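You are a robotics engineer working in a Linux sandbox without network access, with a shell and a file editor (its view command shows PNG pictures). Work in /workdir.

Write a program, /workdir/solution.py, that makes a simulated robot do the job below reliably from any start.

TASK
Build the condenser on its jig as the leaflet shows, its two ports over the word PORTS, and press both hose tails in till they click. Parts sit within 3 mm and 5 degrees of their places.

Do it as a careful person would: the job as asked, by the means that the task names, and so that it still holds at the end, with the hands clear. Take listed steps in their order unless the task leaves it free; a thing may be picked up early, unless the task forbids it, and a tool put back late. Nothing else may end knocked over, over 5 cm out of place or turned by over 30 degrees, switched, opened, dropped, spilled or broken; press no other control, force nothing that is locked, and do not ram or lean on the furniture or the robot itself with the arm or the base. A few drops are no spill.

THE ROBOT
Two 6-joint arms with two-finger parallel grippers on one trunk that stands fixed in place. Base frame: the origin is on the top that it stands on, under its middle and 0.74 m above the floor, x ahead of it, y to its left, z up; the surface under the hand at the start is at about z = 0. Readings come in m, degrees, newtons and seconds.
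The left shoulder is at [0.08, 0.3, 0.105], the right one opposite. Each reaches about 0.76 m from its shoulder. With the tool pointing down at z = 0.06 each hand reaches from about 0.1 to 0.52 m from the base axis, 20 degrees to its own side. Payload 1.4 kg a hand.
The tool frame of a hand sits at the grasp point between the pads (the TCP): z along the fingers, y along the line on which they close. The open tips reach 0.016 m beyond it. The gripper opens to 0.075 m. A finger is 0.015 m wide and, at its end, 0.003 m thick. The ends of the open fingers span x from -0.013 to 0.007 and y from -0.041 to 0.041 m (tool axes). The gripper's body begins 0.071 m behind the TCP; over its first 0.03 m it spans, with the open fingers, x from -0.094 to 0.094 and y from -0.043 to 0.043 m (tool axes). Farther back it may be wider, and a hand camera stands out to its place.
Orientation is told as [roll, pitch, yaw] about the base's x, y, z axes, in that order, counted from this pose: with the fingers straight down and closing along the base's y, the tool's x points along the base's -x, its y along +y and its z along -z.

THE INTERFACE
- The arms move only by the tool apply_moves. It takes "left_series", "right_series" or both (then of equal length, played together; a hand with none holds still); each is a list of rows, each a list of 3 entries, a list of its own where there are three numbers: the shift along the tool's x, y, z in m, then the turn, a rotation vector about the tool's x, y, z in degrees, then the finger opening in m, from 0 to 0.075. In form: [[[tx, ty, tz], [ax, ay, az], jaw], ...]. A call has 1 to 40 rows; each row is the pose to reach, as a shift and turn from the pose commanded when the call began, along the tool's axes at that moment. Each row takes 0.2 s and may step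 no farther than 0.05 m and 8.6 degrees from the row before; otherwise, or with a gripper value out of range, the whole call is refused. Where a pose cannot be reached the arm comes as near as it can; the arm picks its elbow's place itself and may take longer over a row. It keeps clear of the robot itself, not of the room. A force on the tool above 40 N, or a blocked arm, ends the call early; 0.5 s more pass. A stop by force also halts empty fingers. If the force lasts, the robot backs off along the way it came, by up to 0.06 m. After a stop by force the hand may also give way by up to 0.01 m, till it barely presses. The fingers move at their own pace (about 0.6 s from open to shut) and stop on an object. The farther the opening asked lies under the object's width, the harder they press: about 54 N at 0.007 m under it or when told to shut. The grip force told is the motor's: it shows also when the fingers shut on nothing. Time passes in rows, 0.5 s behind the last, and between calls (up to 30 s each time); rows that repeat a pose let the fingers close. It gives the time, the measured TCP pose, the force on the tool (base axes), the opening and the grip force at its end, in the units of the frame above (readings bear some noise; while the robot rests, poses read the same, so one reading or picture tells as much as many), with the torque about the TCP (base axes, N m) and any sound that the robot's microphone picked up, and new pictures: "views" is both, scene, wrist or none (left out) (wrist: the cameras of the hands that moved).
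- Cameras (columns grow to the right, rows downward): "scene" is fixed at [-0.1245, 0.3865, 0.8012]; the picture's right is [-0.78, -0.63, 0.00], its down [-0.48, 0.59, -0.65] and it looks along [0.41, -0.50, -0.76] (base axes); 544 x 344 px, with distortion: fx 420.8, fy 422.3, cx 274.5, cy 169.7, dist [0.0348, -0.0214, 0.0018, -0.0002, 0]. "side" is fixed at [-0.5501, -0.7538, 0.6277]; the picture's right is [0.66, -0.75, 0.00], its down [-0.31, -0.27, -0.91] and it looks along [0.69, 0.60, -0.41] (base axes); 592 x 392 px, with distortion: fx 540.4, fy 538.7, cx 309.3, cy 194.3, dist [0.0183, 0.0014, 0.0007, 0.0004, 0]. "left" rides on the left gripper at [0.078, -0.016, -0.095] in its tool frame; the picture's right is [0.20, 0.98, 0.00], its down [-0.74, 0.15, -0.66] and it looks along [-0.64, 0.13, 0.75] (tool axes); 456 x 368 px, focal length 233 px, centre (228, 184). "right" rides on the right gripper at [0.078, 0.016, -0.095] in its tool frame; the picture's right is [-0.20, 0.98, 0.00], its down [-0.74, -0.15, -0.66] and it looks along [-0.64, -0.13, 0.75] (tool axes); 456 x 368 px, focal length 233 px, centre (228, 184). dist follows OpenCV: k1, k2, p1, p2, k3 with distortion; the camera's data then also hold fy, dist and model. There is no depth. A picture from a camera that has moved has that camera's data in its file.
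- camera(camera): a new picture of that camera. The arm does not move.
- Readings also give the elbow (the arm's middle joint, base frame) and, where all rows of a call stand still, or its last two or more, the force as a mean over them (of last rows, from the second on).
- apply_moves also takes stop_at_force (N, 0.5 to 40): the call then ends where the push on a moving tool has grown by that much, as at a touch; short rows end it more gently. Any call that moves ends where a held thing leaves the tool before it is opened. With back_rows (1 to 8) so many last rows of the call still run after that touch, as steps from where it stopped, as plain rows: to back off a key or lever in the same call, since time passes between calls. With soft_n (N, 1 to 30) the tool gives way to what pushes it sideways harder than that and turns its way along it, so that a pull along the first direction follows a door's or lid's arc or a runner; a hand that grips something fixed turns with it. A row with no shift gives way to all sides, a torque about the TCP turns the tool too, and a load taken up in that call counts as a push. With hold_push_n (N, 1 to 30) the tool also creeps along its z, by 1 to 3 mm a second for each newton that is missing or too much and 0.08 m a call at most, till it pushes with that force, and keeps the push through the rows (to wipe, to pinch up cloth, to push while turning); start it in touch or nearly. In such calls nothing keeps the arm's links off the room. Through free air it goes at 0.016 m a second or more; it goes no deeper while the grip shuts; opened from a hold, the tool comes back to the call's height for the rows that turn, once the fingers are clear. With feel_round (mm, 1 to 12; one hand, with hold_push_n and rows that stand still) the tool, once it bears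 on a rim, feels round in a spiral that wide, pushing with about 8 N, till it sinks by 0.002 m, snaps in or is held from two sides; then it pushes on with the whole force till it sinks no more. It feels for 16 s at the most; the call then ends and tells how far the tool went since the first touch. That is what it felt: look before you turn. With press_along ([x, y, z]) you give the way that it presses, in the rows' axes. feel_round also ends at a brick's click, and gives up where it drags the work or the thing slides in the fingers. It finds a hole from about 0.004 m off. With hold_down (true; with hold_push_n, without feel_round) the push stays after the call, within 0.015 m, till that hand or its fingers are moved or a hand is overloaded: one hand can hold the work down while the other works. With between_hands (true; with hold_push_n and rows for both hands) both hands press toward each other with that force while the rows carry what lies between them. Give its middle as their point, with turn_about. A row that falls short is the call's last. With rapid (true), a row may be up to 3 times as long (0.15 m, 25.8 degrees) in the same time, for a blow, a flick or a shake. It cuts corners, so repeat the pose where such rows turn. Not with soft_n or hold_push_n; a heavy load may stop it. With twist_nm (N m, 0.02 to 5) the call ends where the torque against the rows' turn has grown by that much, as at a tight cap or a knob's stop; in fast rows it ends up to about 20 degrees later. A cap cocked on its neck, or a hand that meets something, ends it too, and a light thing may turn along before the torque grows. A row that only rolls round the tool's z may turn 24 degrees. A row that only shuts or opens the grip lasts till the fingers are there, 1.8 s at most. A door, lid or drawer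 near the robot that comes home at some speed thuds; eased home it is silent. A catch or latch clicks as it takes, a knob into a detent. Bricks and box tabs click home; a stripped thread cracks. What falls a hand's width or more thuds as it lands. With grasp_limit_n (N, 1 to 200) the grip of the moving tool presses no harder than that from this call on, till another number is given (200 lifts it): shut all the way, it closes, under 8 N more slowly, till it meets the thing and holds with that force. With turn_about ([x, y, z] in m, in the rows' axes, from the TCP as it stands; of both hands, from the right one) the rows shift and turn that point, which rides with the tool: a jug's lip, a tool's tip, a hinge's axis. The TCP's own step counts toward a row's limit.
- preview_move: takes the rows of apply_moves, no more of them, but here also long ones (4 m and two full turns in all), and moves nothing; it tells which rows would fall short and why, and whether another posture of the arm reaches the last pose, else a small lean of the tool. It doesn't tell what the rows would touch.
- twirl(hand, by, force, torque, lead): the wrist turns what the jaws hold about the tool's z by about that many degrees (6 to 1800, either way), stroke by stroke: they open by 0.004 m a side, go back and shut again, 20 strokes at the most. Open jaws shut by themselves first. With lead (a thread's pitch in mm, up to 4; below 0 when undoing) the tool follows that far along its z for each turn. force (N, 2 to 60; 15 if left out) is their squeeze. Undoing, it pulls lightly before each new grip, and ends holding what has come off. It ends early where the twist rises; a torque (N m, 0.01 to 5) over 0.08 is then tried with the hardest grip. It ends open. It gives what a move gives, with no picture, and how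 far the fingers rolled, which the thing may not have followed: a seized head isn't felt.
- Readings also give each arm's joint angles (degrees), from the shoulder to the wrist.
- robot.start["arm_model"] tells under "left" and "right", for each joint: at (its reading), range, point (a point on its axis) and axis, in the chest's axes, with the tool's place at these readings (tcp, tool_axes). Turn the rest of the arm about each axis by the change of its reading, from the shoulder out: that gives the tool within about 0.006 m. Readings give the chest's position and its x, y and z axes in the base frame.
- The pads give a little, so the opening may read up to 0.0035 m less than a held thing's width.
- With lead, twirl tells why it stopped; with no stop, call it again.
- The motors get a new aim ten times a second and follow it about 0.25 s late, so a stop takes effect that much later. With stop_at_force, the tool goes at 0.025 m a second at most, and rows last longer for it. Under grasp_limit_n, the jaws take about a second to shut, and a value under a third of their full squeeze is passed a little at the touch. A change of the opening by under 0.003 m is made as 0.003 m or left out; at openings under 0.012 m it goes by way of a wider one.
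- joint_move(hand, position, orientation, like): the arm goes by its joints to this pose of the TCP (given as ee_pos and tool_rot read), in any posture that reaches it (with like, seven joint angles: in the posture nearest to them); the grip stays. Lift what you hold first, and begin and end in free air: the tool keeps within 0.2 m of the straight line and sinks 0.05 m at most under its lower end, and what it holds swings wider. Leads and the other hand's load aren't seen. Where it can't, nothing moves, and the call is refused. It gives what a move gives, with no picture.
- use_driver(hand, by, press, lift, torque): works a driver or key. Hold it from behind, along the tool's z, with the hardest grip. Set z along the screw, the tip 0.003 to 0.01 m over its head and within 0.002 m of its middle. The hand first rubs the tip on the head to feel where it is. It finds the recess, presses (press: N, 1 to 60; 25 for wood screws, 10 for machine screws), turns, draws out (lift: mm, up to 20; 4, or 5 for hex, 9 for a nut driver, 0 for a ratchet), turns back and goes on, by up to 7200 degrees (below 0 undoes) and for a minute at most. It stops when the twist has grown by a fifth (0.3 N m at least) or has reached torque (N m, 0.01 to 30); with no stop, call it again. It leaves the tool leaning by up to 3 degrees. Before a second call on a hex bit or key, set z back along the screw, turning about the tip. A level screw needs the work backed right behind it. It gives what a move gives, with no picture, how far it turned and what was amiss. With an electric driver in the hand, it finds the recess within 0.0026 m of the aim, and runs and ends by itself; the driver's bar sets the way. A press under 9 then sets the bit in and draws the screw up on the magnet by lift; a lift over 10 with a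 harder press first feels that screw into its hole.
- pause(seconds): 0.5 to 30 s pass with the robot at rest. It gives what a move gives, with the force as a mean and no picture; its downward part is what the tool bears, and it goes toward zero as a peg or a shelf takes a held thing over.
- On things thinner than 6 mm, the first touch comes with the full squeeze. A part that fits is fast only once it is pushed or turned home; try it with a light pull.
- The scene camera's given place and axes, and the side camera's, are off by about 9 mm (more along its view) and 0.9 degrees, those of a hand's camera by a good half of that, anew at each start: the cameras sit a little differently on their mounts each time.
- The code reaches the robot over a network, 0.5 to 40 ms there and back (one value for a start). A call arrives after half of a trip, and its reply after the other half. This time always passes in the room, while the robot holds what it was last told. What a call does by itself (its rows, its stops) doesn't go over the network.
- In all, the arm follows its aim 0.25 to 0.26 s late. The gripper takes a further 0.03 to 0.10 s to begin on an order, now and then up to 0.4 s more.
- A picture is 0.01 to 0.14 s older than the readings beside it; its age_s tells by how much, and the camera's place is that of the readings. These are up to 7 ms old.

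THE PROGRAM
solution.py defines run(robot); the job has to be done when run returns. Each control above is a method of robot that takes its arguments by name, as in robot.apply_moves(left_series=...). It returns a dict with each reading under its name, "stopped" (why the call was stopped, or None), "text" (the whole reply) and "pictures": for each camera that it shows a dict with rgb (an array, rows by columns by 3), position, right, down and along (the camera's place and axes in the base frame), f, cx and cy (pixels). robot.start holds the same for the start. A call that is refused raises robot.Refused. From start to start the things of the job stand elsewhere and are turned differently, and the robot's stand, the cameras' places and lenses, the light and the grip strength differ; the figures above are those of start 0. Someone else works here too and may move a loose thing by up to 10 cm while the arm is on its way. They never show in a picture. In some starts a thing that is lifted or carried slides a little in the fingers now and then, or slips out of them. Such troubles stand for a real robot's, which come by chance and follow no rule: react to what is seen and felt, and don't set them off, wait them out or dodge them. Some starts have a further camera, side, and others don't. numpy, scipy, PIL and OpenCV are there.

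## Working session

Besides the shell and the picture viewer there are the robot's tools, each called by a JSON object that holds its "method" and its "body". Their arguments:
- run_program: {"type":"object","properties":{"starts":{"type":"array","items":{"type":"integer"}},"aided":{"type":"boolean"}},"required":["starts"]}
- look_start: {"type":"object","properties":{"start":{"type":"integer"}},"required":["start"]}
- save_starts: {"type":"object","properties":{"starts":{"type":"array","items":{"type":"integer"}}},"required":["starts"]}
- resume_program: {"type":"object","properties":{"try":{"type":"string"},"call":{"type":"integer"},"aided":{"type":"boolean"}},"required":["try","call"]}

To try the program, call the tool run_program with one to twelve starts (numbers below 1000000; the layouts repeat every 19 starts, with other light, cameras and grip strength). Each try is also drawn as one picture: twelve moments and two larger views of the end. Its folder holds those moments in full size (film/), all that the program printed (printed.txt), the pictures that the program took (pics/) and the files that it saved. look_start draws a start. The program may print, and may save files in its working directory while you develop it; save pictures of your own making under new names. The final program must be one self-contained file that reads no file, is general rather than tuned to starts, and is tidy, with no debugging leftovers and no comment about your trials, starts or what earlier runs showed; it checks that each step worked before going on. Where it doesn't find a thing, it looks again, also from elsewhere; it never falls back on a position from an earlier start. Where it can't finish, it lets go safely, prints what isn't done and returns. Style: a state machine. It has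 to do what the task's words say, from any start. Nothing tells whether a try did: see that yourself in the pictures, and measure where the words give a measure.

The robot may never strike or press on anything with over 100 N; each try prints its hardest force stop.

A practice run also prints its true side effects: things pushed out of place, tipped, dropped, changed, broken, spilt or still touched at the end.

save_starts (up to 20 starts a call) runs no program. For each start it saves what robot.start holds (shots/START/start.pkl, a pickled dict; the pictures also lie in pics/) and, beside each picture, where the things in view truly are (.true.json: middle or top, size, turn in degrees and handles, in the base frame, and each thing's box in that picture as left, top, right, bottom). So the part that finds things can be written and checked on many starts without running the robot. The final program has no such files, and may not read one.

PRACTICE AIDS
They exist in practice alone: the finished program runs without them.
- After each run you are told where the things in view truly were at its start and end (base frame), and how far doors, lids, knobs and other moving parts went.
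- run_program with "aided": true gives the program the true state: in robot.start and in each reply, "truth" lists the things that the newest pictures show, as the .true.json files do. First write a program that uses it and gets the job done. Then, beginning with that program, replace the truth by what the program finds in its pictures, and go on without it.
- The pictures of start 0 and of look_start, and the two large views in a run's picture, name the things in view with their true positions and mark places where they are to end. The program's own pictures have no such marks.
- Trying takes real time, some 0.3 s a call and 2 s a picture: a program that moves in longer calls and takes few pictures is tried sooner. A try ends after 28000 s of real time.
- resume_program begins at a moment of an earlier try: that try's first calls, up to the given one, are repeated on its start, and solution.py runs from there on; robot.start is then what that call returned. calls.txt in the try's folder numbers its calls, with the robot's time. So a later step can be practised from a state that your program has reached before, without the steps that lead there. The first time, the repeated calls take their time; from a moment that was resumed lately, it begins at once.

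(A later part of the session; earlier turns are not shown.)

```bash
cd /workdir && wc -l src/* && cat src/p9_job.py
```

```text
   121 src/p0_head.py
   186 src/p1_solids.py
    66 src/p2_parts.py
   279 src/p3_arm.py
   194 src/p4_room.py
   279 src/p5_view.py
   194 src/p6_fit.py
   206 src/p7_find.py
   233 src/p8_plan.py
   561 src/p9_job.py
  2319 total


# ----------------------------------------------------------------- the job

# Postures in which a hand stays over all that may stand on the table, and sees it from all sides.
SURVEY = np.array([
    [46, 28, 47, 73, 76, -57], [23, 14, 88, 82, 134, -103], [39, -3, 112, 14, 84, -97],
    [-7, -50, 128, 60, 67, -95], [-30, -30, 115, 81, 84, -104], [-40, -13, 102, 83, 71, -85],
    [-33, -14, 110, 82, 114, -85], [-18, 17, 63, 81, 78, -73], [49, -47, 116, 75, 79, 3],
    [30, -15, 127, 10, 136, 102], [97, -47, 118, 80, 108, 105], [29, 31, 44, 82, 45, 111]]) * DEG
# Where the leaflet may stand, till it is found.
FAR_SIDE = Body("far side", [Block([(x, y, z) for x, z in ((0.42, 0), (0.5, 0.28), (0.8, 0.28), (0.8, 0))
                                    for y in (-0.5, 0.3)])])
JITTER = np.array([3, 1, 1, 1, 3, 4]) * DEG
CIRCLES = mm(1, 2.5, 2.5, 3.5, 4.5)      # in which a part seeks its way in, try by try
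PAST = 3.5 * MM    # a part that gets so far below a rim is past it
PATIENCE = 10      # troubles or picks for one part
DETOUR = 8         # what it costs to put a part down and take it anew


def note(*words):
    pass


class Job:
    """The state machine.  Each state is a method that returns the next one."""

    def __init__(self, robot):
        self.arms = [Arm(robot, side) for side in ("right", "left")]
        self.arms[0].other, self.arms[1].other = self.arms[1], self.arms[0]
        self.room = Room(self.arms)
        self.room.things = [FAR_SIDE]
        self.jig, self.seats, self.way, self.views, self.surveys = None, [], None, None, 0
        self.inspections, self.straight = 0, False
        self.setbacks = Counter()      # since the last part went in

    def step(self, state):
        try:
            return state()
        except (Trouble, ValueError, LookupError) as trouble:
            note("** trouble:", trouble, *([] if isinstance(trouble, Trouble) else [__import__("traceback").format_exc()[-900:]]))
            self.setbacks["troubles"] += 1
            return self.recover if self.setbacks["troubles"] <= PATIENCE + 3 else None

    # What is known.

    @property
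    def seated(self):
        return [seat.body for seat in self.seats if seat.body]

    @property
    def next_seat(self):
        return next((seat for seat in self.seats if not seat.body), None)

    def loose(self, kind):
        return [thing for thing in self.room.things if thing.kind == kind and thing not in self.seated]

    def held(self):
        return self.way.correction @ self.way.arm.tool @ self.way.arm.load.frame

    def height(self):
        return self.way.seat.height(self.held())

    def miss(self):
        """How the held part is shifted and turned from its place, in the seat's axes."""
        back = inverse(self.way.seat.frame)
        return offset(back @ self.held(), back @ self.way.seat.nearest(self.held(), 0.0))

    def tool_for(self, frames):
        """The tool's poses that bring the held part to these frames."""
        return inverse(self.way.correction) @ frames @ inverse(self.way.arm.load.frame)

    # Finding things.

    def park(self, arm):
        try:
            self.room.go(arm, PARK)
        except NoWay:
            self.room.go(arm.other, PARK)
            self.room.go(arm, PARK)

    def wake(self):
        for arm in self.arms:
            arm.sweep(arm.q - 12 * DEG * np.eye(6)[1])
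            arm.jaw = 0.0
            arm.sweep(PARK)
        return self.survey

    def survey(self):
        """Takes pictures of the table from all round; when it is done again, from other places."""
        room, self.views, self.way = self.room, [], None
        room.cruise = HIGH_CRUISE
        for arm in self.arms:
            arm.jaw = 0.0
            self.park(arm)
        for arm in self.arms:
            for posture in SURVEY + room.chance.normal(size=SURVEY.shape) * JITTER * min(self.surveys, 2):
                q = posture - np.outer(np.arange(0, 0.7, 0.1), posture * np.eye(6)[0])
                found = room.clearances(arm, q, 0.0, mate=arm.other.q)
                q = q[(arm.chain.slack(q) > 2 * DEG) & (found.min(1) > 14 * MM) & (found[:, 0] > 0.14)]
                if len(q):
                    with contextlib.suppress(NoWay):
                        room.go(arm, q[0])
                        self.views.append(arm.look())
            self.park(arm)
        self.surveys += 1
        return self.study

    def study(self):
        """Finds what is not yet built in; the first time, it also calibrates the arms."""
        room, views = self.room, self.views
        if self.seats:
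            rig, known = Strays(views, 0.5), [self.jig] + self.seated
            adjust(rig)
        else:
            rig, known = Calibration(self.arms, views), []
        stock = Inventory(views, known, room.pole + room.feet, self.next_seat)
        for kind in ("jig", "leaflet"):
            if stock.lacks(kind):
                raise Trouble(f"the {kind} is not found")
        loose = [thing for thing in stock.found if thing.kind not in ("leaflet", "peg")]
        for reach in (8, 4):
            fit = Fit(rig, {thing: freedom([2 * MM, 2 * MM, 0], [0, 0, 2 * DEG]) for thing in loose}, known, stock.things)
            fit.sight(reach)
            fit.refine([4, 3, 2, 2, 1.5, 1, 1, 1, 0.7, 0.7, 0.5, 0.5][-reach - 4:])
        note("found", [(thing.kind, round(fit.support(thing)[0], 2)) for thing in loose])
        room.things, room.cruise, self.views = stock.things, CRUISE, None
        pinpoint(self.loose("leaflet")[0], views, room.things)
        self.jig = self.loose("jig")[0]
        self.seats = self.seats or seats_on(self.jig)
        return self.choose

    # Taking a part.

    def choose(self):
        """Picks the part, the arm and the grasp for the leaflet's next step."""
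        seat = self.next_seat
        if seat is None:
            return self.inspect
        bodies = self.loose(seat.kind)
        bodies = [body for body in bodies if seat.engages(body.frame)] or bodies
        if not bodies:
            raise Trouble(f"{seat.name} is not found")
        if seat.holds(bodies[0].frame):
            seat.body = bodies[0]
            seat.receive(seat.body, seat.body.frame)
            self.setbacks.clear()
            return self.choose
        self.setbacks["picks"] += 1
        if self.setbacks["picks"] > PATIENCE:
            return self.finish

        def effort(way):
            return way.cost + self.setbacks[way.arm] + self.setbacks[way.arm, way.grasp] + DETOUR * (not way.direct)

        found = ways(self.room, bodies, seat)
        if min(map(effort, found), default=np.inf) > DETOUR + 2:
            found += ways(self.room, bodies, seat, direct=False)
        if not found:
            raise Trouble(f"there is no way to take {seat.name}")
        way = self.way = min(found, key=effort)
        way.body.frame = way.body.frame @ way.flip
        note(seat.name, way.arm.side, way.grasp.name, round(way.cost, 1), way.direct)
        return self.reach

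    def spot(self, shift, reach):
        """Measures the part that is to be taken anew; returns where the tool has to be."""
        way, found = self.way, []
        view, body = way.arm.look(), way.body
        before = body.frame
        scene = [thing for thing in self.room.things if thing is not body]
        loose = freedom([shift, shift, 2 * MM], [0.3 * DEG, 0.3 * DEG, shift / 0.06])
        for angle in SPINS.get(body.kind, [0]):
            seen = body.at(body.frame @ spin(angle * DEG))
            fit = Fit(Steady([view]), {seen: loose}, scene=scene).run(reach)
            found.append((fit.score(seen) - 0.04 * bool(angle), fit.support(seen), seen, angle))
        _, (share, count), seen, angle = best_of(found)
        note("  seen", np.round([share, count], 2), offset(seen.frame, before) / np.repeat([MM, DEG], 3))
        if share < FOUND and count > 20:
            raise Trouble(f"the {body.kind} is not where it was")
        body.frame, way.tool = seen.frame, spin(-angle * DEG) @ way.tool
        return body.frame @ way.tool

    def reach(self):
        way, room = self.way, self.room
        arm, opening = way.arm, way.grasp.opening
        self.park(arm.other)
        if room.clearances(arm, arm.q[None], opening).min() < MARGIN:
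            self.park(arm)
        arm.jaw = opening
        before = backed(way.body.frame @ way.tool)[-1]
        above = shifted(before, 45 * MM * EZ)
        if np.isfinite(strain(room, arm, above[None, None], opening)[0]):
            room.go(arm, arm.solve(above))
            before = backed(self.spot(4 * MM, 12))[-1]
        room.go(arm, arm.solve(before))
        tool = self.spot(3 * MM, 14)
        arm.settle(backed(tool, mm(40))[0], 2 * MM)
        arm.settle(tool, 1.5 * MM)
        tool = self.spot(1.5 * MM, 8)
        if np.linalg.norm(offset(tool, arm.tool)[:3]) > 1.5 * MM:
            arm.settle(tool, 1.5 * MM)
        return self.take

    def take(self):
        way = self.way
        arm, body = way.arm, way.body
        arm.grip(0)
        note("  width", arm.width / MM)
        if abs(arm.width - way.grasp.width + 1.5 * MM) > 4 * MM:
            arm.grip(way.grasp.opening)
            raise Trouble(f"the {body.kind} is not in the fingers")
        arm.load = body.at(inverse(arm.tool) @ body.frame)
        arm.load.frame[1, 3] -= (inverse(arm.tool) @ body.frame @ way.tool)[1, 3]
        self.room.things.remove(body)
        if way.seat.engages(body.frame):
            return self.straighten if way.seat.clicked else self.insert
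        arm.glide(shifted(arm.tool, LIFT[-1] * EZ), 0.008)
        return self.bring if way.direct else self.put_down

    def check_grip(self, *views, afresh=False):
        """Sees how the part sits in the fingers; tells whether it has moved there."""
        arm = self.way.arm
        score, load = find_in_fingers(views, arm.load, self.room.things)
        change = offset(load.frame, arm.load.frame)
        at_pads = about(change[:, None], -arm.load.frame[:3, 3])[:3]
        moved = np.linalg.norm(at_pads) > 4 * MM or np.linalg.norm(change[3:]) > 6 * DEG
        note("  grip", score, change / np.repeat([MM, DEG], 3), "MOVED" * bool(moved))
        if score < 0.15:
            raise Trouble(f"the {load.kind} is not seen in the fingers")
        if moved or afresh:
            arm.load = load
        return moved

    # Putting it aside.

    def put_down(self):
        """Sets the held part on the table, where it can be taken in a better way."""
        way, room = self.way, self.room
        arm, way.direct = way.arm, False
        self.check_grip(arm.look(), afresh=True)
        options = []
        for slope, fall in itertools.product(SLOPES[way.body.kind], mm(0, 8)):
            places = resting_places(room, arm, slope, fall)
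            options += [(np.inf, body, fall) for body in places[:1]]
            options += [(onward.cost, onward.body, fall) for onward in ways(room, places, way.seat)[:1]]
            if any(cost < DETOUR for cost, _, _ in options):
                break
        if not options:
            raise Trouble(f"there is no room to put the {way.body.kind} down")
        cost, body, fall = min(options, key=lambda option: option[0])
        note("  put down", body.place, body.frame[:3, 2], cost, fall)
        room.go(arm, arm.solve(shifted(body.frame @ inverse(arm.load.frame), (LIFT[-1] + fall) * EZ)))
        self.check_grip(arm.look())
        tool = shifted(body.frame @ inverse(arm.load.frame), fall * EZ)
        arm.settle(shifted(tool, 8 * MM * EZ), 2 * MM)
        arm.glide(tool, 2 * MM)
        body.frame = shifted(arm.tool @ arm.load.frame, -fall * EZ)
        rest_on_table(body)
        self.let_go(body)
        return self.choose if way.tries < 2 else self.survey

    def let_go(self, body):
        arm = self.way.arm
        arm.load = None
        arm.grip(arm.width + RELEASE)
        self.room.things.append(body)
        self.room.withdraw(arm)

    # Building it in.

    def bring(self):
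        """Carries the held part over its seat, and stops short to see that it is still held as before."""
        way, room = self.way, self.room
        arm, seat, way.correction = way.arm, way.seat, np.eye(4)
        self.check_grip(arm.look(), afresh=True)
        for _ in range(4):
            tools = spin(AZIMUTHS[::PERIODS[seat.kind]]) @ inverse(arm.load.frame)
            costs = placing(room, arm, seat, tools, arm.width, [])[0]
            if costs.min() == np.inf:
                return self.put_down
            note("  place", round(costs.min(), 1))
            hover = seat.above(seat.entry + HOVER) @ tools[costs.argmin()]
            stops = shifted(hover, np.outer(mm(30, 15, 0), EZ))
            room.go(arm, arm.solve(stops[np.isfinite(strain(room, arm, stops[:, None], arm.width)).argmax()]))
            if not self.check_grip(arm.look()):
                arm.glide(hover)
                return self.insert
        raise Trouble(f"{seat.name} keeps sliding in the fingers")

    def peer(self, arm, points, mate, blockers, liking):
        """Brings an empty hand's camera to the best lookout that it can reach."""
        arm.jaw = 0.0
        for q in itertools.islice(lookouts(self.room, arm, points, mate, blockers, liking), 0, 18, 3):
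            with contextlib.suppress(NoWay):
                return self.room.go(arm, q)
        raise NoWay("the work cannot be watched")

    def watch(self, high, low, elsewhere=False):
        """Brings the free hand's camera to where it sees the part's leading end between two
        heights over its seat, from the side and across the working camera's line of sight."""
        arm, seat = self.way.arm, self.way.seat
        axis, skin = seat.frame[:3, 2], part(seat.kind).skin()
        points = carry(seat.above(np.array([high, low])), skin[skin[:, 2] < skin[:, 2].min() + 25 * MM][::5])
        points = np.concatenate(points)
        tools = arm.tool[None]
        if arm.load:
            tools = self.tool_for(seat.nearest(self.held(), np.array([low, high, self.way.fall, seat.entry + HOVER])))
        own, present = (unit(points.mean(0) - carry(tool, hand.mount[:3, 3]))
                        for tool, hand in ((tools[0], arm), (arm.other.tool, arm.other)))
        blockers = [arm.hand().at(tools[0])] + [thing for thing in self.room.things
                                                if thing not in self.seated + [self.jig, self.way.body]]
        mate = np.r_[arm.solve(tools), [arm.q]]

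        def liking(sight):
            return (1.5 * np.abs(sight @ unit(np.cross(own, axis))) - 1.5 * np.abs(sight @ axis)
                    - 2 * elsewhere * (sight @ present > 0.95))

        self.peer(arm.other, points, mate[np.isfinite(mate).all(1)], blockers, liking)

    def sight(self, shift=1 * MM, tilt=1.5 * DEG):
        """Measures the held part against its seat with both cameras."""
        way, scene, marks = self.way, self.room.things, [self.jig] + self.seated
        arm, host = way.arm, way.seat.host
        views = [arm.look(), arm.other.look()]
        steady(views, marks, scene + [arm.load.at(views[0].tool @ arm.load.frame)])
        if self.check_grip(*views):
            shift, tilt = 2 * MM, 3 * DEG
        held = arm.load.at(views[0].tool @ arm.load.frame)
        loose = {held: in_fingers(views[0].tool, held, shift, tilt)}
        if host:
            loose[host.body] = freedom(0.3 * MM, [0.3 * DEG, 0.3 * DEG, 2 * DEG])
        fit = Fit(Strays(views), loose, [body for body in marks if body not in loose], scene, {held: views[0]}).run(14)
        before, arm.load = arm.load, held.at(inverse(views[0].tool) @ held.frame)
        note("  held", [np.round(fit.support(held, view), 2) for view in views],
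             [np.round(fit.support(body)[0], 2) for body in marks],
             offset(arm.load.frame, before.frame) / np.repeat([MM, DEG], 3),
             offset(host.body.frame, host.plan) / np.repeat([MM, DEG], 3) if host else "")
        if np.linalg.norm(offset(held.frame, arm.tool @ arm.load.frame)[:3]) > 20 * MM:
            raise Trouble(f"{way.seat.name} is not seen well against its seat")
        way.correction = held.frame @ inverse(arm.tool @ arm.load.frame)
        note("  miss", self.miss() / np.repeat([MM, DEG], 3))

    def line_up(self, height):
        """Brings the held part to a height over its seat, till both cameras see it there."""
        way = self.way
        for _ in range(4):
            way.arm.settle(self.tool_for(way.seat.nearest(self.held(), height)))
            before = self.held()
            self.sight()
            change = offset(self.held(), before)
            if np.linalg.norm(change[:3]) < 1 * MM and np.linalg.norm(change[3:]) < 1 * DEG:
                break

    def stir(self, heights, radii, twist=0.0):
        """Lowers the held part through some heights while it circles, so that it finds its way in."""
        way = self.way
        phase = np.arange(len(heights)) * 2 * np.pi / 7.3 + self.room.chance.uniform(0, 2 * np.pi)
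        circles = pose(np.c_[radii * np.cos(phase), radii * np.sin(phase), heights])
        frames = way.seat.nearest(self.held(), 0.0) @ circles @ spin(twist * radii / radii.max() * np.sin(0.62 * phase))
        way.arm.follow(self.tool_for(frames))
        note("  stir", heights[-1] / MM, radii.max() / MM, "->", self.miss() / np.repeat([MM, DEG], 3), way.arm.force)

    def thread(self, gate, radius):
        """Tries to get the held part past a rim."""
        self.line_up(gate + 4 * MM)
        twist = (1 < PERIODS[self.way.seat.kind] < 36) * radius * DEG / MM
        share = np.linspace(0, 1, 20 if radius < 2 * MM else 40)
        self.stir(gate + np.interp(share, [0, 0.15, 0.7, 1], mm(3, -1, -4, -7)),
                  np.interp(share, [0, 0.15, 0.7, 1], [0, 0.2 * radius, radius, 0]), twist)

    def lower(self, height):
        """Lowers the held part along what guides it, a little at a time."""
        for _ in range(20):
            before = self.height()
            if before < height + 1.5 * MM:
                return True
            self.stir(np.linspace(before, max(before - 12 * MM, height - 1 * MM), 9)[1:], mm(0.6, 1, 1, 1, 1, 1, 0.6, 0))
            if self.height() > before - 1 * MM:
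                return False

    def insert(self):
        way = self.way
        arm, seat = way.arm, way.seat
        grip = inverse(seat.frame) @ seat.nearest(self.held(), 0.0) @ inverse(arm.load.frame)
        way.fall = placing(self.room, arm, seat, grip[None], arm.width, [])[1][0]
        note("  fall", way.fall / MM)
        self.watch(self.height(), max(min(self.height(), seat.gates[0]) - 10 * MM, 0))
        self.sight(2 * MM, 3 * DEG)
        if self.height() > seat.entry:
            self.line_up(seat.entry + 8 * MM)
        tries = Counter()
        while self.height() > seat.gates[-1] - PAST:
            gate = seat.gates[np.argmax(self.height() > seat.gates - PAST)]
            if tries[gate] == len(CIRCLES):
                raise Trouble(f"{seat.name} does not go in")
            if self.height() > gate + 12 * MM:
                self.lower(gate + 6 * MM)
                self.watch(gate + 6 * MM, gate - 10 * MM)
            elif tries[gate] == 2:
                self.watch(gate + 6 * MM, gate - 10 * MM, elsewhere=True)
            self.thread(gate, CIRCLES[tries[gate]])
            tries[gate] += 1
        if seat.host:
            return self.press
        if not self.lower(way.fall):
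            self.sight()
            if not self.lower(way.fall) and self.height() > max(seat.gates[-1] - 20 * MM, HOME):
                raise Trouble(f"{seat.name} does not go down")
        return self.release

    def planned(self):
        """The held part's pose in its seat, with the seat where it ought to be."""
        seat = self.way.seat
        return seat.plan @ inverse(seat.frame) @ seat.nearest(self.held(), 0.0)

    def press(self):
        """Presses a hose tail straight in, harder and harder, till it clicks."""
        arm, seat = self.way.arm, self.way.seat
        arm.clicked = False
        self.lower(1 * MM)
        tool = self.tool_for(self.planned())
        for force in np.arange(6, 39, 3):
            played = arm.push(tool, -force * seat.plan[:3, 2], seat.plan[:3, 3])
            note("  push", force, arm.force, self.miss() / np.repeat([MM, DEG], 3), arm.clicked)
            seat.clicked = arm.clicked
            if seat.clicked or not played:
                break
        arm.push(tool, np.zeros(3), seat.plan[:3, 3])
        if not seat.clicked:
            raise Trouble(f"{seat.name} does not click")
        return self.straighten

    def ports_aside(self, views, *tails):
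        """Measures the jacket, with the hose tails that are fast in it, against the jig.

        Returns how far the tails stand aside, and the turn that sets them right."""
        seat = next(seat.host for seat in self.seats if seat.host)
        jacket, marks = seat.body, [self.jig, *tails] + [body for body in self.seated if body is not seat.body]
        jacket.frame = seat.plan @ spin(offset(jacket.frame, seat.plan)[5])
        steady(views, [body for body in marks if not body.host], self.room.things + list(tails))
        for _ in range(2):
            fit = Fit(Strays(views), {jacket: freedom(0.3 * MM, [0.2 * DEG, 0.2 * DEG, 3 * DEG])}, marks,
                      self.room.things).run(14)
        aside = carry(inverse(seat.plan) @ jacket.frame, TAILS_MIDDLE)[1]
        note("  aside", aside / MM, offset(jacket.frame, seat.plan) / np.repeat([MM, DEG], 3),
             [np.round(fit.support(body), 2) for body in fit.bodies if body.host or body is jacket])
        return abs(aside), seat.plan @ spin(-aside / TAILS_MIDDLE[0]) @ inverse(seat.plan)

    def straighten(self):
        """Turns the jacket by the hose tail in the fingers till the ports are right over their word."""
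        way, arm = self.way, self.way.arm
        way.seat.receive(way.body, self.held())
        for _ in range(5):
            aside, remedy = self.ports_aside([arm.look(), arm.other.look()], way.body)
            if aside < 0.8 * MM:
                break
            arm.glide(remedy @ arm.tool, 1 * MM)
        return self.release

    def release(self):
        way = self.way
        way.fall = 0.0 if way.seat.clicked else max(self.height(), 0)
        way.seat.receive(way.body, self.held())
        self.let_go(way.body)
        return self.verify

    def verify(self):
        """Looks whether the part that was let go has gone home."""
        way, scene = self.way, self.room.things
        arm, seat, body = way.arm, way.seat, way.body
        self.watch(way.fall, 0.0)
        views = [arm.look(), arm.other.look()]
        steady(views, [self.jig] + self.seated, scene)
        score, seen = find_in_seat(seat, body.frame, way.fall, views, [thing for thing in scene if thing is not body])
        note("  seated", score, offset(seen.frame, body.frame) / np.repeat([MM, DEG], 3))
        if score < FOUND:
            raise Trouble(f"{seat.name} is not seen in its seat")
        body.frame = seat.nearest(body.frame, seat.height(seen.frame))
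        return self.choose

    def inspect(self):
        """Looks at the finished work with the hands clear; ports that have turned are set right."""
        tails, views, self.way = [seat for seat in self.seats if seat.host], [], None
        points = np.concatenate([carry(self.jig.frame, LABEL.corners)] + [seat.body.skin()[::9] for seat in tails])
        for arm in self.arms:
            self.park(arm.other)
            with contextlib.suppress(NoWay):
                self.peer(arm, points, arm.other.q, [thing for thing in self.room.things if not thing.host],
                          lambda sight: -2 * np.abs(sight @ self.jig.frame[:3, 1]))
                views.append(arm.look())
        self.inspections += 1
        self.straight = self.ports_aside(views)[0] < 1.8 * MM
        found = [way for seat in tails for way in ways(self.room, [seat.body], seat, direct=False)
                 ] if not self.straight and self.inspections < 4 else []
        if not found:
            return self.finish
        self.way = min(found, key=lambda way: way.cost)
        self.way.seat.body = None
        return self.reach

    # When something has gone wrong, and at the end.

    def recover(self):
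        """A part that is still held is tried once more, and else set down.  Empty hands look anew."""
        way = self.way
        if way:
            self.setbacks.update([way.arm] + [(way.arm, way.grasp)] * 2)
        if way is None or way.arm.load is None:
            for arm in self.arms:
                self.room.withdraw(arm, rise=0.3)
            return self.survey if self.setbacks["troubles"] <= PATIENCE else self.finish
        way.tries += 1
        if way.seat.clicked:
            return self.release
        if way.tries > 4 or self.setbacks["troubles"] > PATIENCE:
            return self.shed
        if way.seat.engages(self.held()):
            heights = np.linspace(self.height(), way.seat.entry + HOVER, 30)[1:]
            way.arm.follow(self.tool_for(way.seat.nearest(self.held(), heights)))
        with contextlib.suppress(NoWay):
            self.room.go(way.arm.other, PARK)
        return self.bring if way.direct and way.tries == 1 else self.put_down

    def shed(self):
        """Lowers the held part straight down as far as there is room, and lets it go."""
        arm = self.way.arm
        tools = shifted(arm.tool, np.outer(np.arange(0, -0.3, -3 * MM), EZ))
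        q = arm.solve(tools)
        q = q[np.logical_and.accumulate(arm.chain.slack(q) > 1 * DEG)]
        if len(q):
            found = self.room.clearances(arm, q, arm.width, arm.load)
            free = np.logical_and.accumulate(np.all(found > np.minimum(found[0], 1 * MM) - 1 * MM, axis=1))
            with contextlib.suppress(Trouble):
                arm.glide(tools[free.sum() - 1], 3 * MM)
        if arm.load:
            self.let_go(arm.load.at(arm.tool @ arm.load.frame))
        return self.recover

    def finish(self):
        for arm in self.arms:
            self.park(arm)

    def report(self):
        undone = [seat.name for seat in self.seats if not seat.body]
        if not self.seats:
            print("Not done: nothing is built, since the things were not found.")
        elif undone:
            print("Not done, still to be built in:", ", ".join(undone))
        elif not self.straight:
            print("Not done: all parts are in, but the ports are not seen right over their word.")
        else:
            print("The condenser is built.")


def run(robot):
    job = Job(robot)
    state = job.wake
    while state:
        state = job.step(state)
    job.report()
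```

```bash
cd /workdir && cat src/p0_head.py src/p2_parts.py src/p7_find.py
```

```text
"""Builds the tube condenser on its jig with two arms and their hand cameras.

The readings of the arms are off by degrees, so the program first calibrates
both arms against the room with their own cameras.  Every part is then found by
its colour, measured by fitting its outline, gripped, and aligned with its seat
while both hand cameras watch.  A state machine runs the steps of the leaflet,
checks each one and goes back where one fails.
"""
import contextlib
import heapq
import itertools
from collections import Counter
from functools import cached_property

import cv2
import numpy as np
from scipy import ndimage, sparse
from scipy.linalg import block_diag
from scipy.sparse.csgraph import connected_components, dijkstra
from scipy.spatial import ConvexHull, cKDTree
from scipy.spatial.transform import Rotation

MM = 0.001
DEG = np.pi / 180
EX, EY, EZ = np.eye(3)


class Trouble(Exception):
    """A step did not work; the state machine decides how to go on."""


class NoWay(Trouble):
    """An arm has not moved, since no free way was found for it."""


# ---------------------------------------------------------------- geometry

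def unit(v):
    return v / np.maximum(np.linalg.norm(v, axis=-1, keepdims=True), 1e-12)


def wrap(angle, period=2 * np.pi):
    return (angle + period / 2) % period - period / 2


def turn(vector):
    """Rotation matrices for rotation vectors."""
    vector = np.asarray(vector, float)
    return Rotation.from_rotvec(vector.reshape(-1, 3)).as_matrix().reshape(vector.shape + (3,))


def pose(place=(0, 0, 0), axes=np.eye(3)):
    place, axes = np.asarray(place, float), np.asarray(axes, float)
    out = np.zeros(np.broadcast_shapes(place.shape[:-1], axes.shape[:-2]) + (4, 4))
    out[..., :3, :3], out[..., :3, 3], out[..., 3, 3] = axes, place, 1
    return out


def spin(angle, axis=EZ):
    return pose(axes=turn(np.multiply.outer(angle, axis)))


def inverse(frame):
    axes = np.swapaxes(frame[..., :3, :3], -1, -2)
    return pose(-(axes @ frame[..., :3, 3:])[..., 0], axes)


def carry(frame, points):
    """Points given in a frame, told in the frame's parent."""
    return points @ np.swapaxes(frame[..., :3, :3], -1, -2) + (
        frame[..., None, :3, 3] if np.ndim(points) > 1 else frame[..., :3, 3])


def offset(frame, origin):
    """Shift and rotation vector (parent's axes) that take origin to frame."""
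    return np.r_[frame[:3, 3] - origin[:3, 3],
                 Rotation.from_matrix(frame[:3, :3] @ origin[:3, :3].T).as_rotvec()]


def nudged(frame, step):
    """The frame shifted and turned about its own origin, in its parent's axes."""
    step = np.asarray(step, float)
    return pose(frame[..., :3, 3] + step[..., :3], turn(step[..., 3:]) @ frame[..., :3, :3])


def shifted(frame, shift):
    return pose(shift) @ frame


def squared(axes):
    left, _, right = np.linalg.svd(axes)
    return left @ right


def heading(vector):
    return np.arctan2(vector[1], vector[0])


def angle_about(axis, start, end):
    return np.arctan2(np.cross(start, end) @ axis,
                      np.sum(start * end, -1) - (start @ axis) * (end @ axis))


def freedom(shift, tilt, axes=np.eye(3)):
    """Columns that span how far a body may be shifted and turned along some axes."""
    return np.kron(np.eye(2), axes) * np.r_[np.broadcast_to(shift, 3), np.broadcast_to(tilt, 3)]


def about(twists, lever):
    """The same twists, told at a point that lies a lever away."""
    return np.r_[twists[:3] + np.cross(twists[3:].T, lever).T, twists[3:]]


def pointing(azimuth, tilt, roll=0.0):
    """Tool pose that leans from straight down toward an azimuth.

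    With a positive tilt the hand's camera is below the fingers, with a negative
    one it is above them and the fingers point the other way."""
    return spin(azimuth) @ spin(np.pi - np.asarray(tilt), EY) @ spin(roll)


# ------------------------------------------------------------------- parts

def mm(*values):
    return np.array(values, float) * MM


CORNERS = np.array([(1, 1), (-1, 1), (-1, -1), (1, -1)])
PINS = CORNERS * 10.3 * MM
PEGS = mm(-72, -24, 24, 72)
PORTS = [pose(z * EZ) @ spin(90 * DEG, EY) for z in mm(28, 78)]
TAILS_MIDDLE = mm(59, 0, 53)      # between the hose tails, in the jacket's frame
HEXAGON = [(11 * np.cos(a), 11 * np.sin(a), z) for a in np.arange(30, 360, 60) * DEG for z in (0, 14.2)]
LABEL = Block.box(mm(39.5, 55.5), mm(-30, 30), mm(11.4, 11.7))

# Things stand on their origin.  The jacket's ports and the jig's label lie along x.
# A hose tail's origin is at its shoulder, and z points to its barbed end.
MODELS = {
    "tube": [pipe(*mm(8, 7, 0, 120))],
    "collar": [pipe(*mm(29, 27.5, 0, 31)),
               Lathe(mm((0, 14), (27.5, 14), (27.5, 17), (0, 17)), rims=mm((27.4, 14), (27.4, 17)),
                     holes=[(x, y, 8.5 * MM) for x, y in PINS])],
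    "jacket": [pipe(*mm(27, 25.3, 0, 106))] + [pipe(*mm(8.3, 7, 26, 47), port) for port in PORTS],
    "cone": [Lathe(mm((27, 0), (27, 22), (12, 48)), rims=mm((27, 0))),
             Lathe(mm((12, 48), (12, 66), (10.6, 66), (10.6, 48)), rims=mm((12, 66), (10.6, 66)))],
    "tail": [Block(mm(*HEXAGON)), Lathe(mm((0, -11.3), (6, -11.3), (6, 0))),
             Lathe(mm((5.9, 14.2), (5.9, 29.5), (5.2, 35.5), (0, 35.5)),
                   rims=mm((3.8, 35.5), (5.2, 35.5), (5.9, 14.2)))],
    "board": [Block.box(mm(-100, 100), mm(-30, 30), mm(0, 16))],
    "peg": [Lathe(mm((6, 0), (6, 25), (0, 25)))],
    "jig": [Block.box(mm(-60, 60), mm(-65, 65), mm(0, 11.5)), LABEL] + [
        Lathe(mm((8, 12), (8, 22), (6.9, 22), (6.9, 74), (4.1, 82), (0, 82)), pose((x, y, 0)),
              rims=mm((8, 12), (8, 22), (4.1, 82))) for x, y in PINS],
    "leaflet": [Block([(x, y, z) for y in mm(-210, 210) for x, z in mm((-97, 0), (56, 265), (97, 0))])],
}
COLOURED = ("tube", "collar", "jacket", "cone", "tail", "board", "peg")
LYING = pose(mm(12, 0, 9.5)) @ spin(-90 * DEG, EY)      # a hose tail on a flat of its hexagon
# Parts that look the same when they are turned end for end.
FLIPS = {kind: pose(length * MM * EZ) @ spin(np.pi, EX)
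         for kind, length in (("tube", 120), ("collar", 31), ("jacket", 106))}
# The angles from upright at which parts come to rest, and how they may then be rolled.
SLOPES = {"tube": [90, 0, 180], "collar": [0, 180, 90], "jacket": [0, 180, 90],
          "cone": [0, 90, 108.8], "tail": [90]}
ROLLS = {"tube": range(0, 360, 10), "collar": range(0, 360, 2), "jacket": [-65.5, 65.5],
         "cone": range(0, 360, 10), "tail": range(0, 360, 60)}
SPINS = {"collar": range(0, 90, 15)}      # about its axis, which only a close look tells apart


def part(kind, frame=np.eye(4)):
    return Body(kind, MODELS[kind], frame)


def rest_on_table(body):
    """Where a part is found nearly at rest on the table, sets it right there."""
    def settle(angles, angle, reach, axis):
        miss = min(wrap(np.array(angles) * DEG - angle), key=abs)
        if abs(miss) < reach:
            centre = pose(carry(body.frame, MODELS[body.kind][0].ball[0][2] * EZ))
            body.frame = centre @ spin(miss, axis) @ inverse(centre) @ body.frame

    if body.skin()[:, 2].min() < 6 * MM:
        axis = body.frame[:3, 2]
        settle(SLOPES[body.kind], np.arccos(np.clip(axis[2], -1, 1)), 4 * DEG, unit(np.cross(EZ, axis)))
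        x, y, z = body.frame[2, :3]
        if abs(z) < 0.01 or abs(z) < 0.5 and body.kind == "cone":
            settle(ROLLS[body.kind], np.arctan2(y, -x), 31 * DEG, body.frame[:3, 2])
        body.frame = shifted(body.frame, -body.skin()[:, 2].min() * EZ)

# ---------------------------------------------------------- finding things

CELL = 4 * MM
LEVELS = mm(9, 24, 44, 60, 90, 120)
ALL_LEVELS = np.arange(CELL / 2, 0.2, CELL)
KIT = {"leaflet": 1, "board": 1, "jacket": 1, "cone": 1, "collar": 2, "tail": 2, "jig": 1, "tube": 4}
RESTS = {"tail": LYING}
TURNS = {"collar": [0, 30, 60], "tail": [0, 180]}      # that the colour alone cannot tell apart
FOUND, SURE = 0.22, 0.33      # scores of a fit


class Map:
    """How warm the views agree that the room over the table is, and how bright the table.

    What the known bodies cover in a view does not count."""

    def __init__(self, views, levels=LEVELS, known=()):
        self.xs, self.ys = np.arange(-0.04, 0.72, CELL), np.arange(-0.64, 0.56, CELL)
        self.levels, self.warm = levels, []
        masks = [view.covered(known) for view in views]
        for level in levels:
            points = np.dstack(np.meshgrid(self.xs, self.ys, level, indexing="ij"))
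            colours, shown = [], []
            for view, mask in zip(views, masks):
                pixels, depth = view.project(points)
                colours.append(sampled(view.colours, pixels))
                shown.append(view.within(pixels, depth) & (sampled(mask, pixels) == 0))
            colours, shown = np.array(colours), np.array(shown)
            warm = np.clip((colours[..., 1] - 0.03) / 0.07, 0, 1)
            self.warm.append(((warm * shown).sum(0) / (shown.sum(0) + 0.3)) ** 2)
            if level == levels[0]:
                self.light = [(np.clip(colours[..., 0], -0.4, 0.6) * shown).sum(0) / (shown.sum(0) + 0.3)]

    def peaks(self, layers, stencil, size, yaws):
        """Frames where a stencil (+1, 0 or -1 for points in its frame) matches, best first."""
        span = np.arange(-round(size / CELL), round(size / CELL) + 1) * CELL
        points = np.stack(np.meshgrid(span, span, self.levels[:len(layers)], indexing="ij"), -1)
        scores = []
        for yaw in yaws:
            signs = stencil(carry(spin(-yaw), points))
            weights = (signs > 0) / np.sum(signs > 0) - (signs < 0) / np.sum(signs < 0)
            scores.append(sum(cv2.filter2D(layer, -1, weights[..., k]) for k, layer in enumerate(layers)))
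        best, yaw = np.max(scores, axis=0), np.argmax(scores, axis=0)
        cells = np.argwhere((best == ndimage.maximum_filter(best, 7)) & (best > 0.15))
        return [(best[i, j], pose((self.xs[i], self.ys[j], 0)) @ spin(yaws[yaw[i, j]]))
                for i, j in sorted(cells, key=lambda cell: -best[tuple(cell)])]

    def guesses(self, kind, rest=np.eye(4)):
        """Likely places of a kind of thing that rests in a certain way."""
        body = part(kind, rest)
        size = np.linalg.norm(body.skin()[:, :2], axis=1).max() + 20 * MM

        def solid(points):
            gap = body.gap(points)
            return (gap < -1 * MM) * 1.0 - ((gap > 6 * MM) & (gap < 20 * MM))

        def label(points):
            gap = Body("label", [LABEL]).gap(points * (1, 1, 0) + LABEL.ball[0][2] * EZ)
            return (gap < 0) * 1.0 - ((gap > 3 * MM) & (np.abs(points[..., :2]).max(-1) < 0.06))

        def foot(points):
            gap = body.gap(points)
            return ((gap < -2 * MM) * 1.0 - ((gap > 4 * MM) & (gap < 20 * MM))) * (points[..., 0] < -0.07)

        if kind == "jig":
            return self.peaks(self.light, label, size, np.arange(0, 360, 10) * DEG)
        if kind == "leaflet":
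            return self.peaks(self.light, foot, size, np.arange(-30, 31, 3) * DEG)
        round_ = kind in ("tube", "collar", "cone") and abs(rest[2, 2]) > 0.9
        return self.peaks(self.warm, solid, size, np.arange(0, 1 if round_ else 360, 10) * DEG)

    def fillings(self, kind):
        """Poses, turned any way, in which a part best fills the largest warm heaps."""
        body, warm, chance = part(kind), np.dstack(self.warm), np.random.default_rng(0)
        corner = np.array([self.xs[0], self.ys[0], self.levels[0]])
        centre, radius = ball_round(body.skin())
        points = chance.uniform(-1, 1, (30000, 3)) * (radius + 10 * MM)
        gap = body.gap(centre + points)
        inside, around = points[np.abs(gap + 3 * MM) < 2 * MM][:150], points[np.abs(gap - 7 * MM) < 3 * MM][:150]

        def warmth(frames, points):
            cells = (carry(frames, points) - corner) / CELL
            return ndimage.map_coordinates(warm, np.moveaxis(cells, -1, 0), order=0).mean(-1)

        heaps = ndimage.gaussian_filter(warm, 2) - ndimage.gaussian_filter(warm, 8)
        cells = np.argwhere((heaps == ndimage.maximum_filter(heaps, 13)) & (heaps > 0.1))
        found = []
        for cell in sorted(cells, key=lambda cell: -heaps[tuple(cell)])[:12]:
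            best = pose(corner + CELL * cell)[None]
            for spread in (1, 0.4, 0.25, 0.15, 0.1, 0.06, 0.04, 0.02):
                steps = spread * chance.normal(size=(1500, 6)) * np.repeat([radius / 2, 2], 3)
                tries = np.r_[best, nudged(best[chance.integers(len(best), size=len(steps))], steps)]
                scores = warmth(tries, inside) - warmth(tries, around)
                best = tries[np.argsort(-scores)[:30]]
            found.append((scores.max(), best[0] @ pose(-centre)))
        return [frame for score, frame in sorted(found, key=lambda entry: -entry[0])[:3] if score > 0.15]


def overlap(a, b):
    def within(body, other):
        centres = carry(body.frame, np.array([solid.ball[0] for solid in body.solids]))
        return other.gap(np.r_[body.skin(), centres]).min() < -4 * MM
    return within(a, b) or within(b, a)


def pinpoint(body, views, scene):
    """Slides a body about till it fits the views; tells how well it does."""
    size = ball_round(body.skin())[1]
    shift = max(6 * MM, size / 20)
    for _ in range(1 + (size > 0.2) * 2):
        fit = Fit(Steady(views), {body: freedom([shift, shift, 2 * MM], [0, 0, min(8 * DEG, 0.01 / size)])},
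                  scene=scene).run(12)
    return fit.score(body)


def find_standing(kind, count, chart, views, scene):
    """Where things of a kind may stand in the usual way: each place with how well it fits."""
    found, rest = [], RESTS.get(kind, np.eye(4))
    guesses = [(score, frame) for score, frame in chart.guesses(kind, rest)
               if not any(overlap(part(kind, frame @ rest), other) for other in scene)]
    for score, frame in guesses[:count + 2]:
        if score > 0.5 * guesses[min(count, len(guesses)) - 1][0]:
            for angle in TURNS.get(kind, [0]):
                body = part(kind, frame @ spin(angle * DEG) @ rest)
                found.append((pinpoint(body, views, scene), body))
                body.frame[2, 3] = rest[2, 3]
    note("standing", kind, sorted([round(score, 2) for score, _ in found])[::-1])
    return found


def find_fallen(kind, chart, views, scene):
    """Where a part may lie or lean in any way: each place with how well it fits."""
    found, middle = [], pose(MODELS[kind][0].ball[0] * EZ)
    turns = {"collar": spin(np.array(SPINS["collar"]) * DEG), "jacket": spin(np.arange(-24, 25, 12) * DEG),
             "tail": [end @ spin(roll * DEG) for end in (np.eye(4), pose(mm(0, 0, 10)) @ spin(np.pi, EX))
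                      for roll in (0, 30)]}
    for frame in chart.fillings(kind):
        for turned in turns.get(kind, [np.eye(4)]):
            body = part(kind, frame @ middle @ turned @ inverse(middle))
            for shift, tilt, reach in ((3 * MM, 5 * DEG, 12), (2 * MM, 3 * DEG, 6)):
                loose = about(freedom(shift, tilt), body.place - (body.frame @ middle)[:3, 3])
                fit = Fit(Steady(views), {body: loose}, scene=scene).run(reach)
            rest_on_table(body)
            found.append((fit.score(body), body))
    note("fallen", kind, [(round(score, 2), body.place / MM, body.frame[:3, 2]) for score, body in found if score > 0.15])
    return found


def find_in_seat(seat, like, highest, views, scene):
    """A seat's part, turned like a frame, at the height at which it fits best; and how well it does."""
    found = []
    for height in np.arange(0, highest + 6 * MM, 6 * MM):
        body = part(seat.kind, seat.nearest(like, height))
        fit = Fit(Steady(views), {body: freedom(2 * MM, 1 * DEG)}, scene=scene).run(10)
        found.append((fit.score(body) - 0.04 * (height > 0), body))
    note("  in seat", [(round(score, 2), round(seat.height(body.frame) / MM)) for score, body in found[:8]])
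    return best_of(found)


class Inventory:
    """The things of the kit that some views show, beside those that are known.

    What does not stand in the usual way is looked for in any pose, and in the seat that is next."""

    def __init__(self, views, known, fixtures, seat):
        self.known, self.found = known, []
        chart, doubtful = Map(views), []
        for kind in KIT:
            if self.lacks(kind):
                places = find_standing(kind, self.lacks(kind), chart, views, fixtures + self.things)
                self.accept(places, SURE if kind in SLOPES else FOUND)
                doubtful += places
            if kind == "board" and not self.lacks(kind):
                self.add_pegs(self.found[-1], views)
        missing = [kind for kind in SLOPES if self.lacks(kind)]
        if missing:
            chart = Map(views, ALL_LEVELS, [thing for thing in self.things if thing.kind != "jig"])
            for kind in missing:
                doubtful += find_fallen(kind, chart, views, fixtures + self.things)
            if seat and seat.kind in missing:
                score, body = find_in_seat(seat, seat.frame, seat.entry, views, self.things)
                doubtful.append((score + 0.03, body))
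            self.accept(doubtful, FOUND)

    @property
    def things(self):
        return self.known + self.found

    def lacks(self, kind):
        return KIT[kind] - sum(thing.kind == kind for thing in self.things)

    def accept(self, places, least):
        for score, body in sorted(places, key=lambda entry: -entry[0]):
            if score > least and self.lacks(body.kind) and not any(overlap(body, other) for other in self.found):
                self.found.append(body)

    def add_pegs(self, board, views):
        """Adds a board's pegs, and the tubes that stand on them."""
        frames = [board.frame @ pose((x, 0, 16 * MM)) for x in PEGS]
        tubes = [part("tube", frame) for frame in frames]
        places = [(pinpoint(tube.at(tube.frame), views, self.things + [other for other in tubes if other is not tube]), tube)
                  for tube in tubes]
        note("pegs", [round(score, 2) for score, _ in places])
        self.accept(places, FOUND + 0.05)
        self.found += [part("peg", frame) for frame in frames]
```

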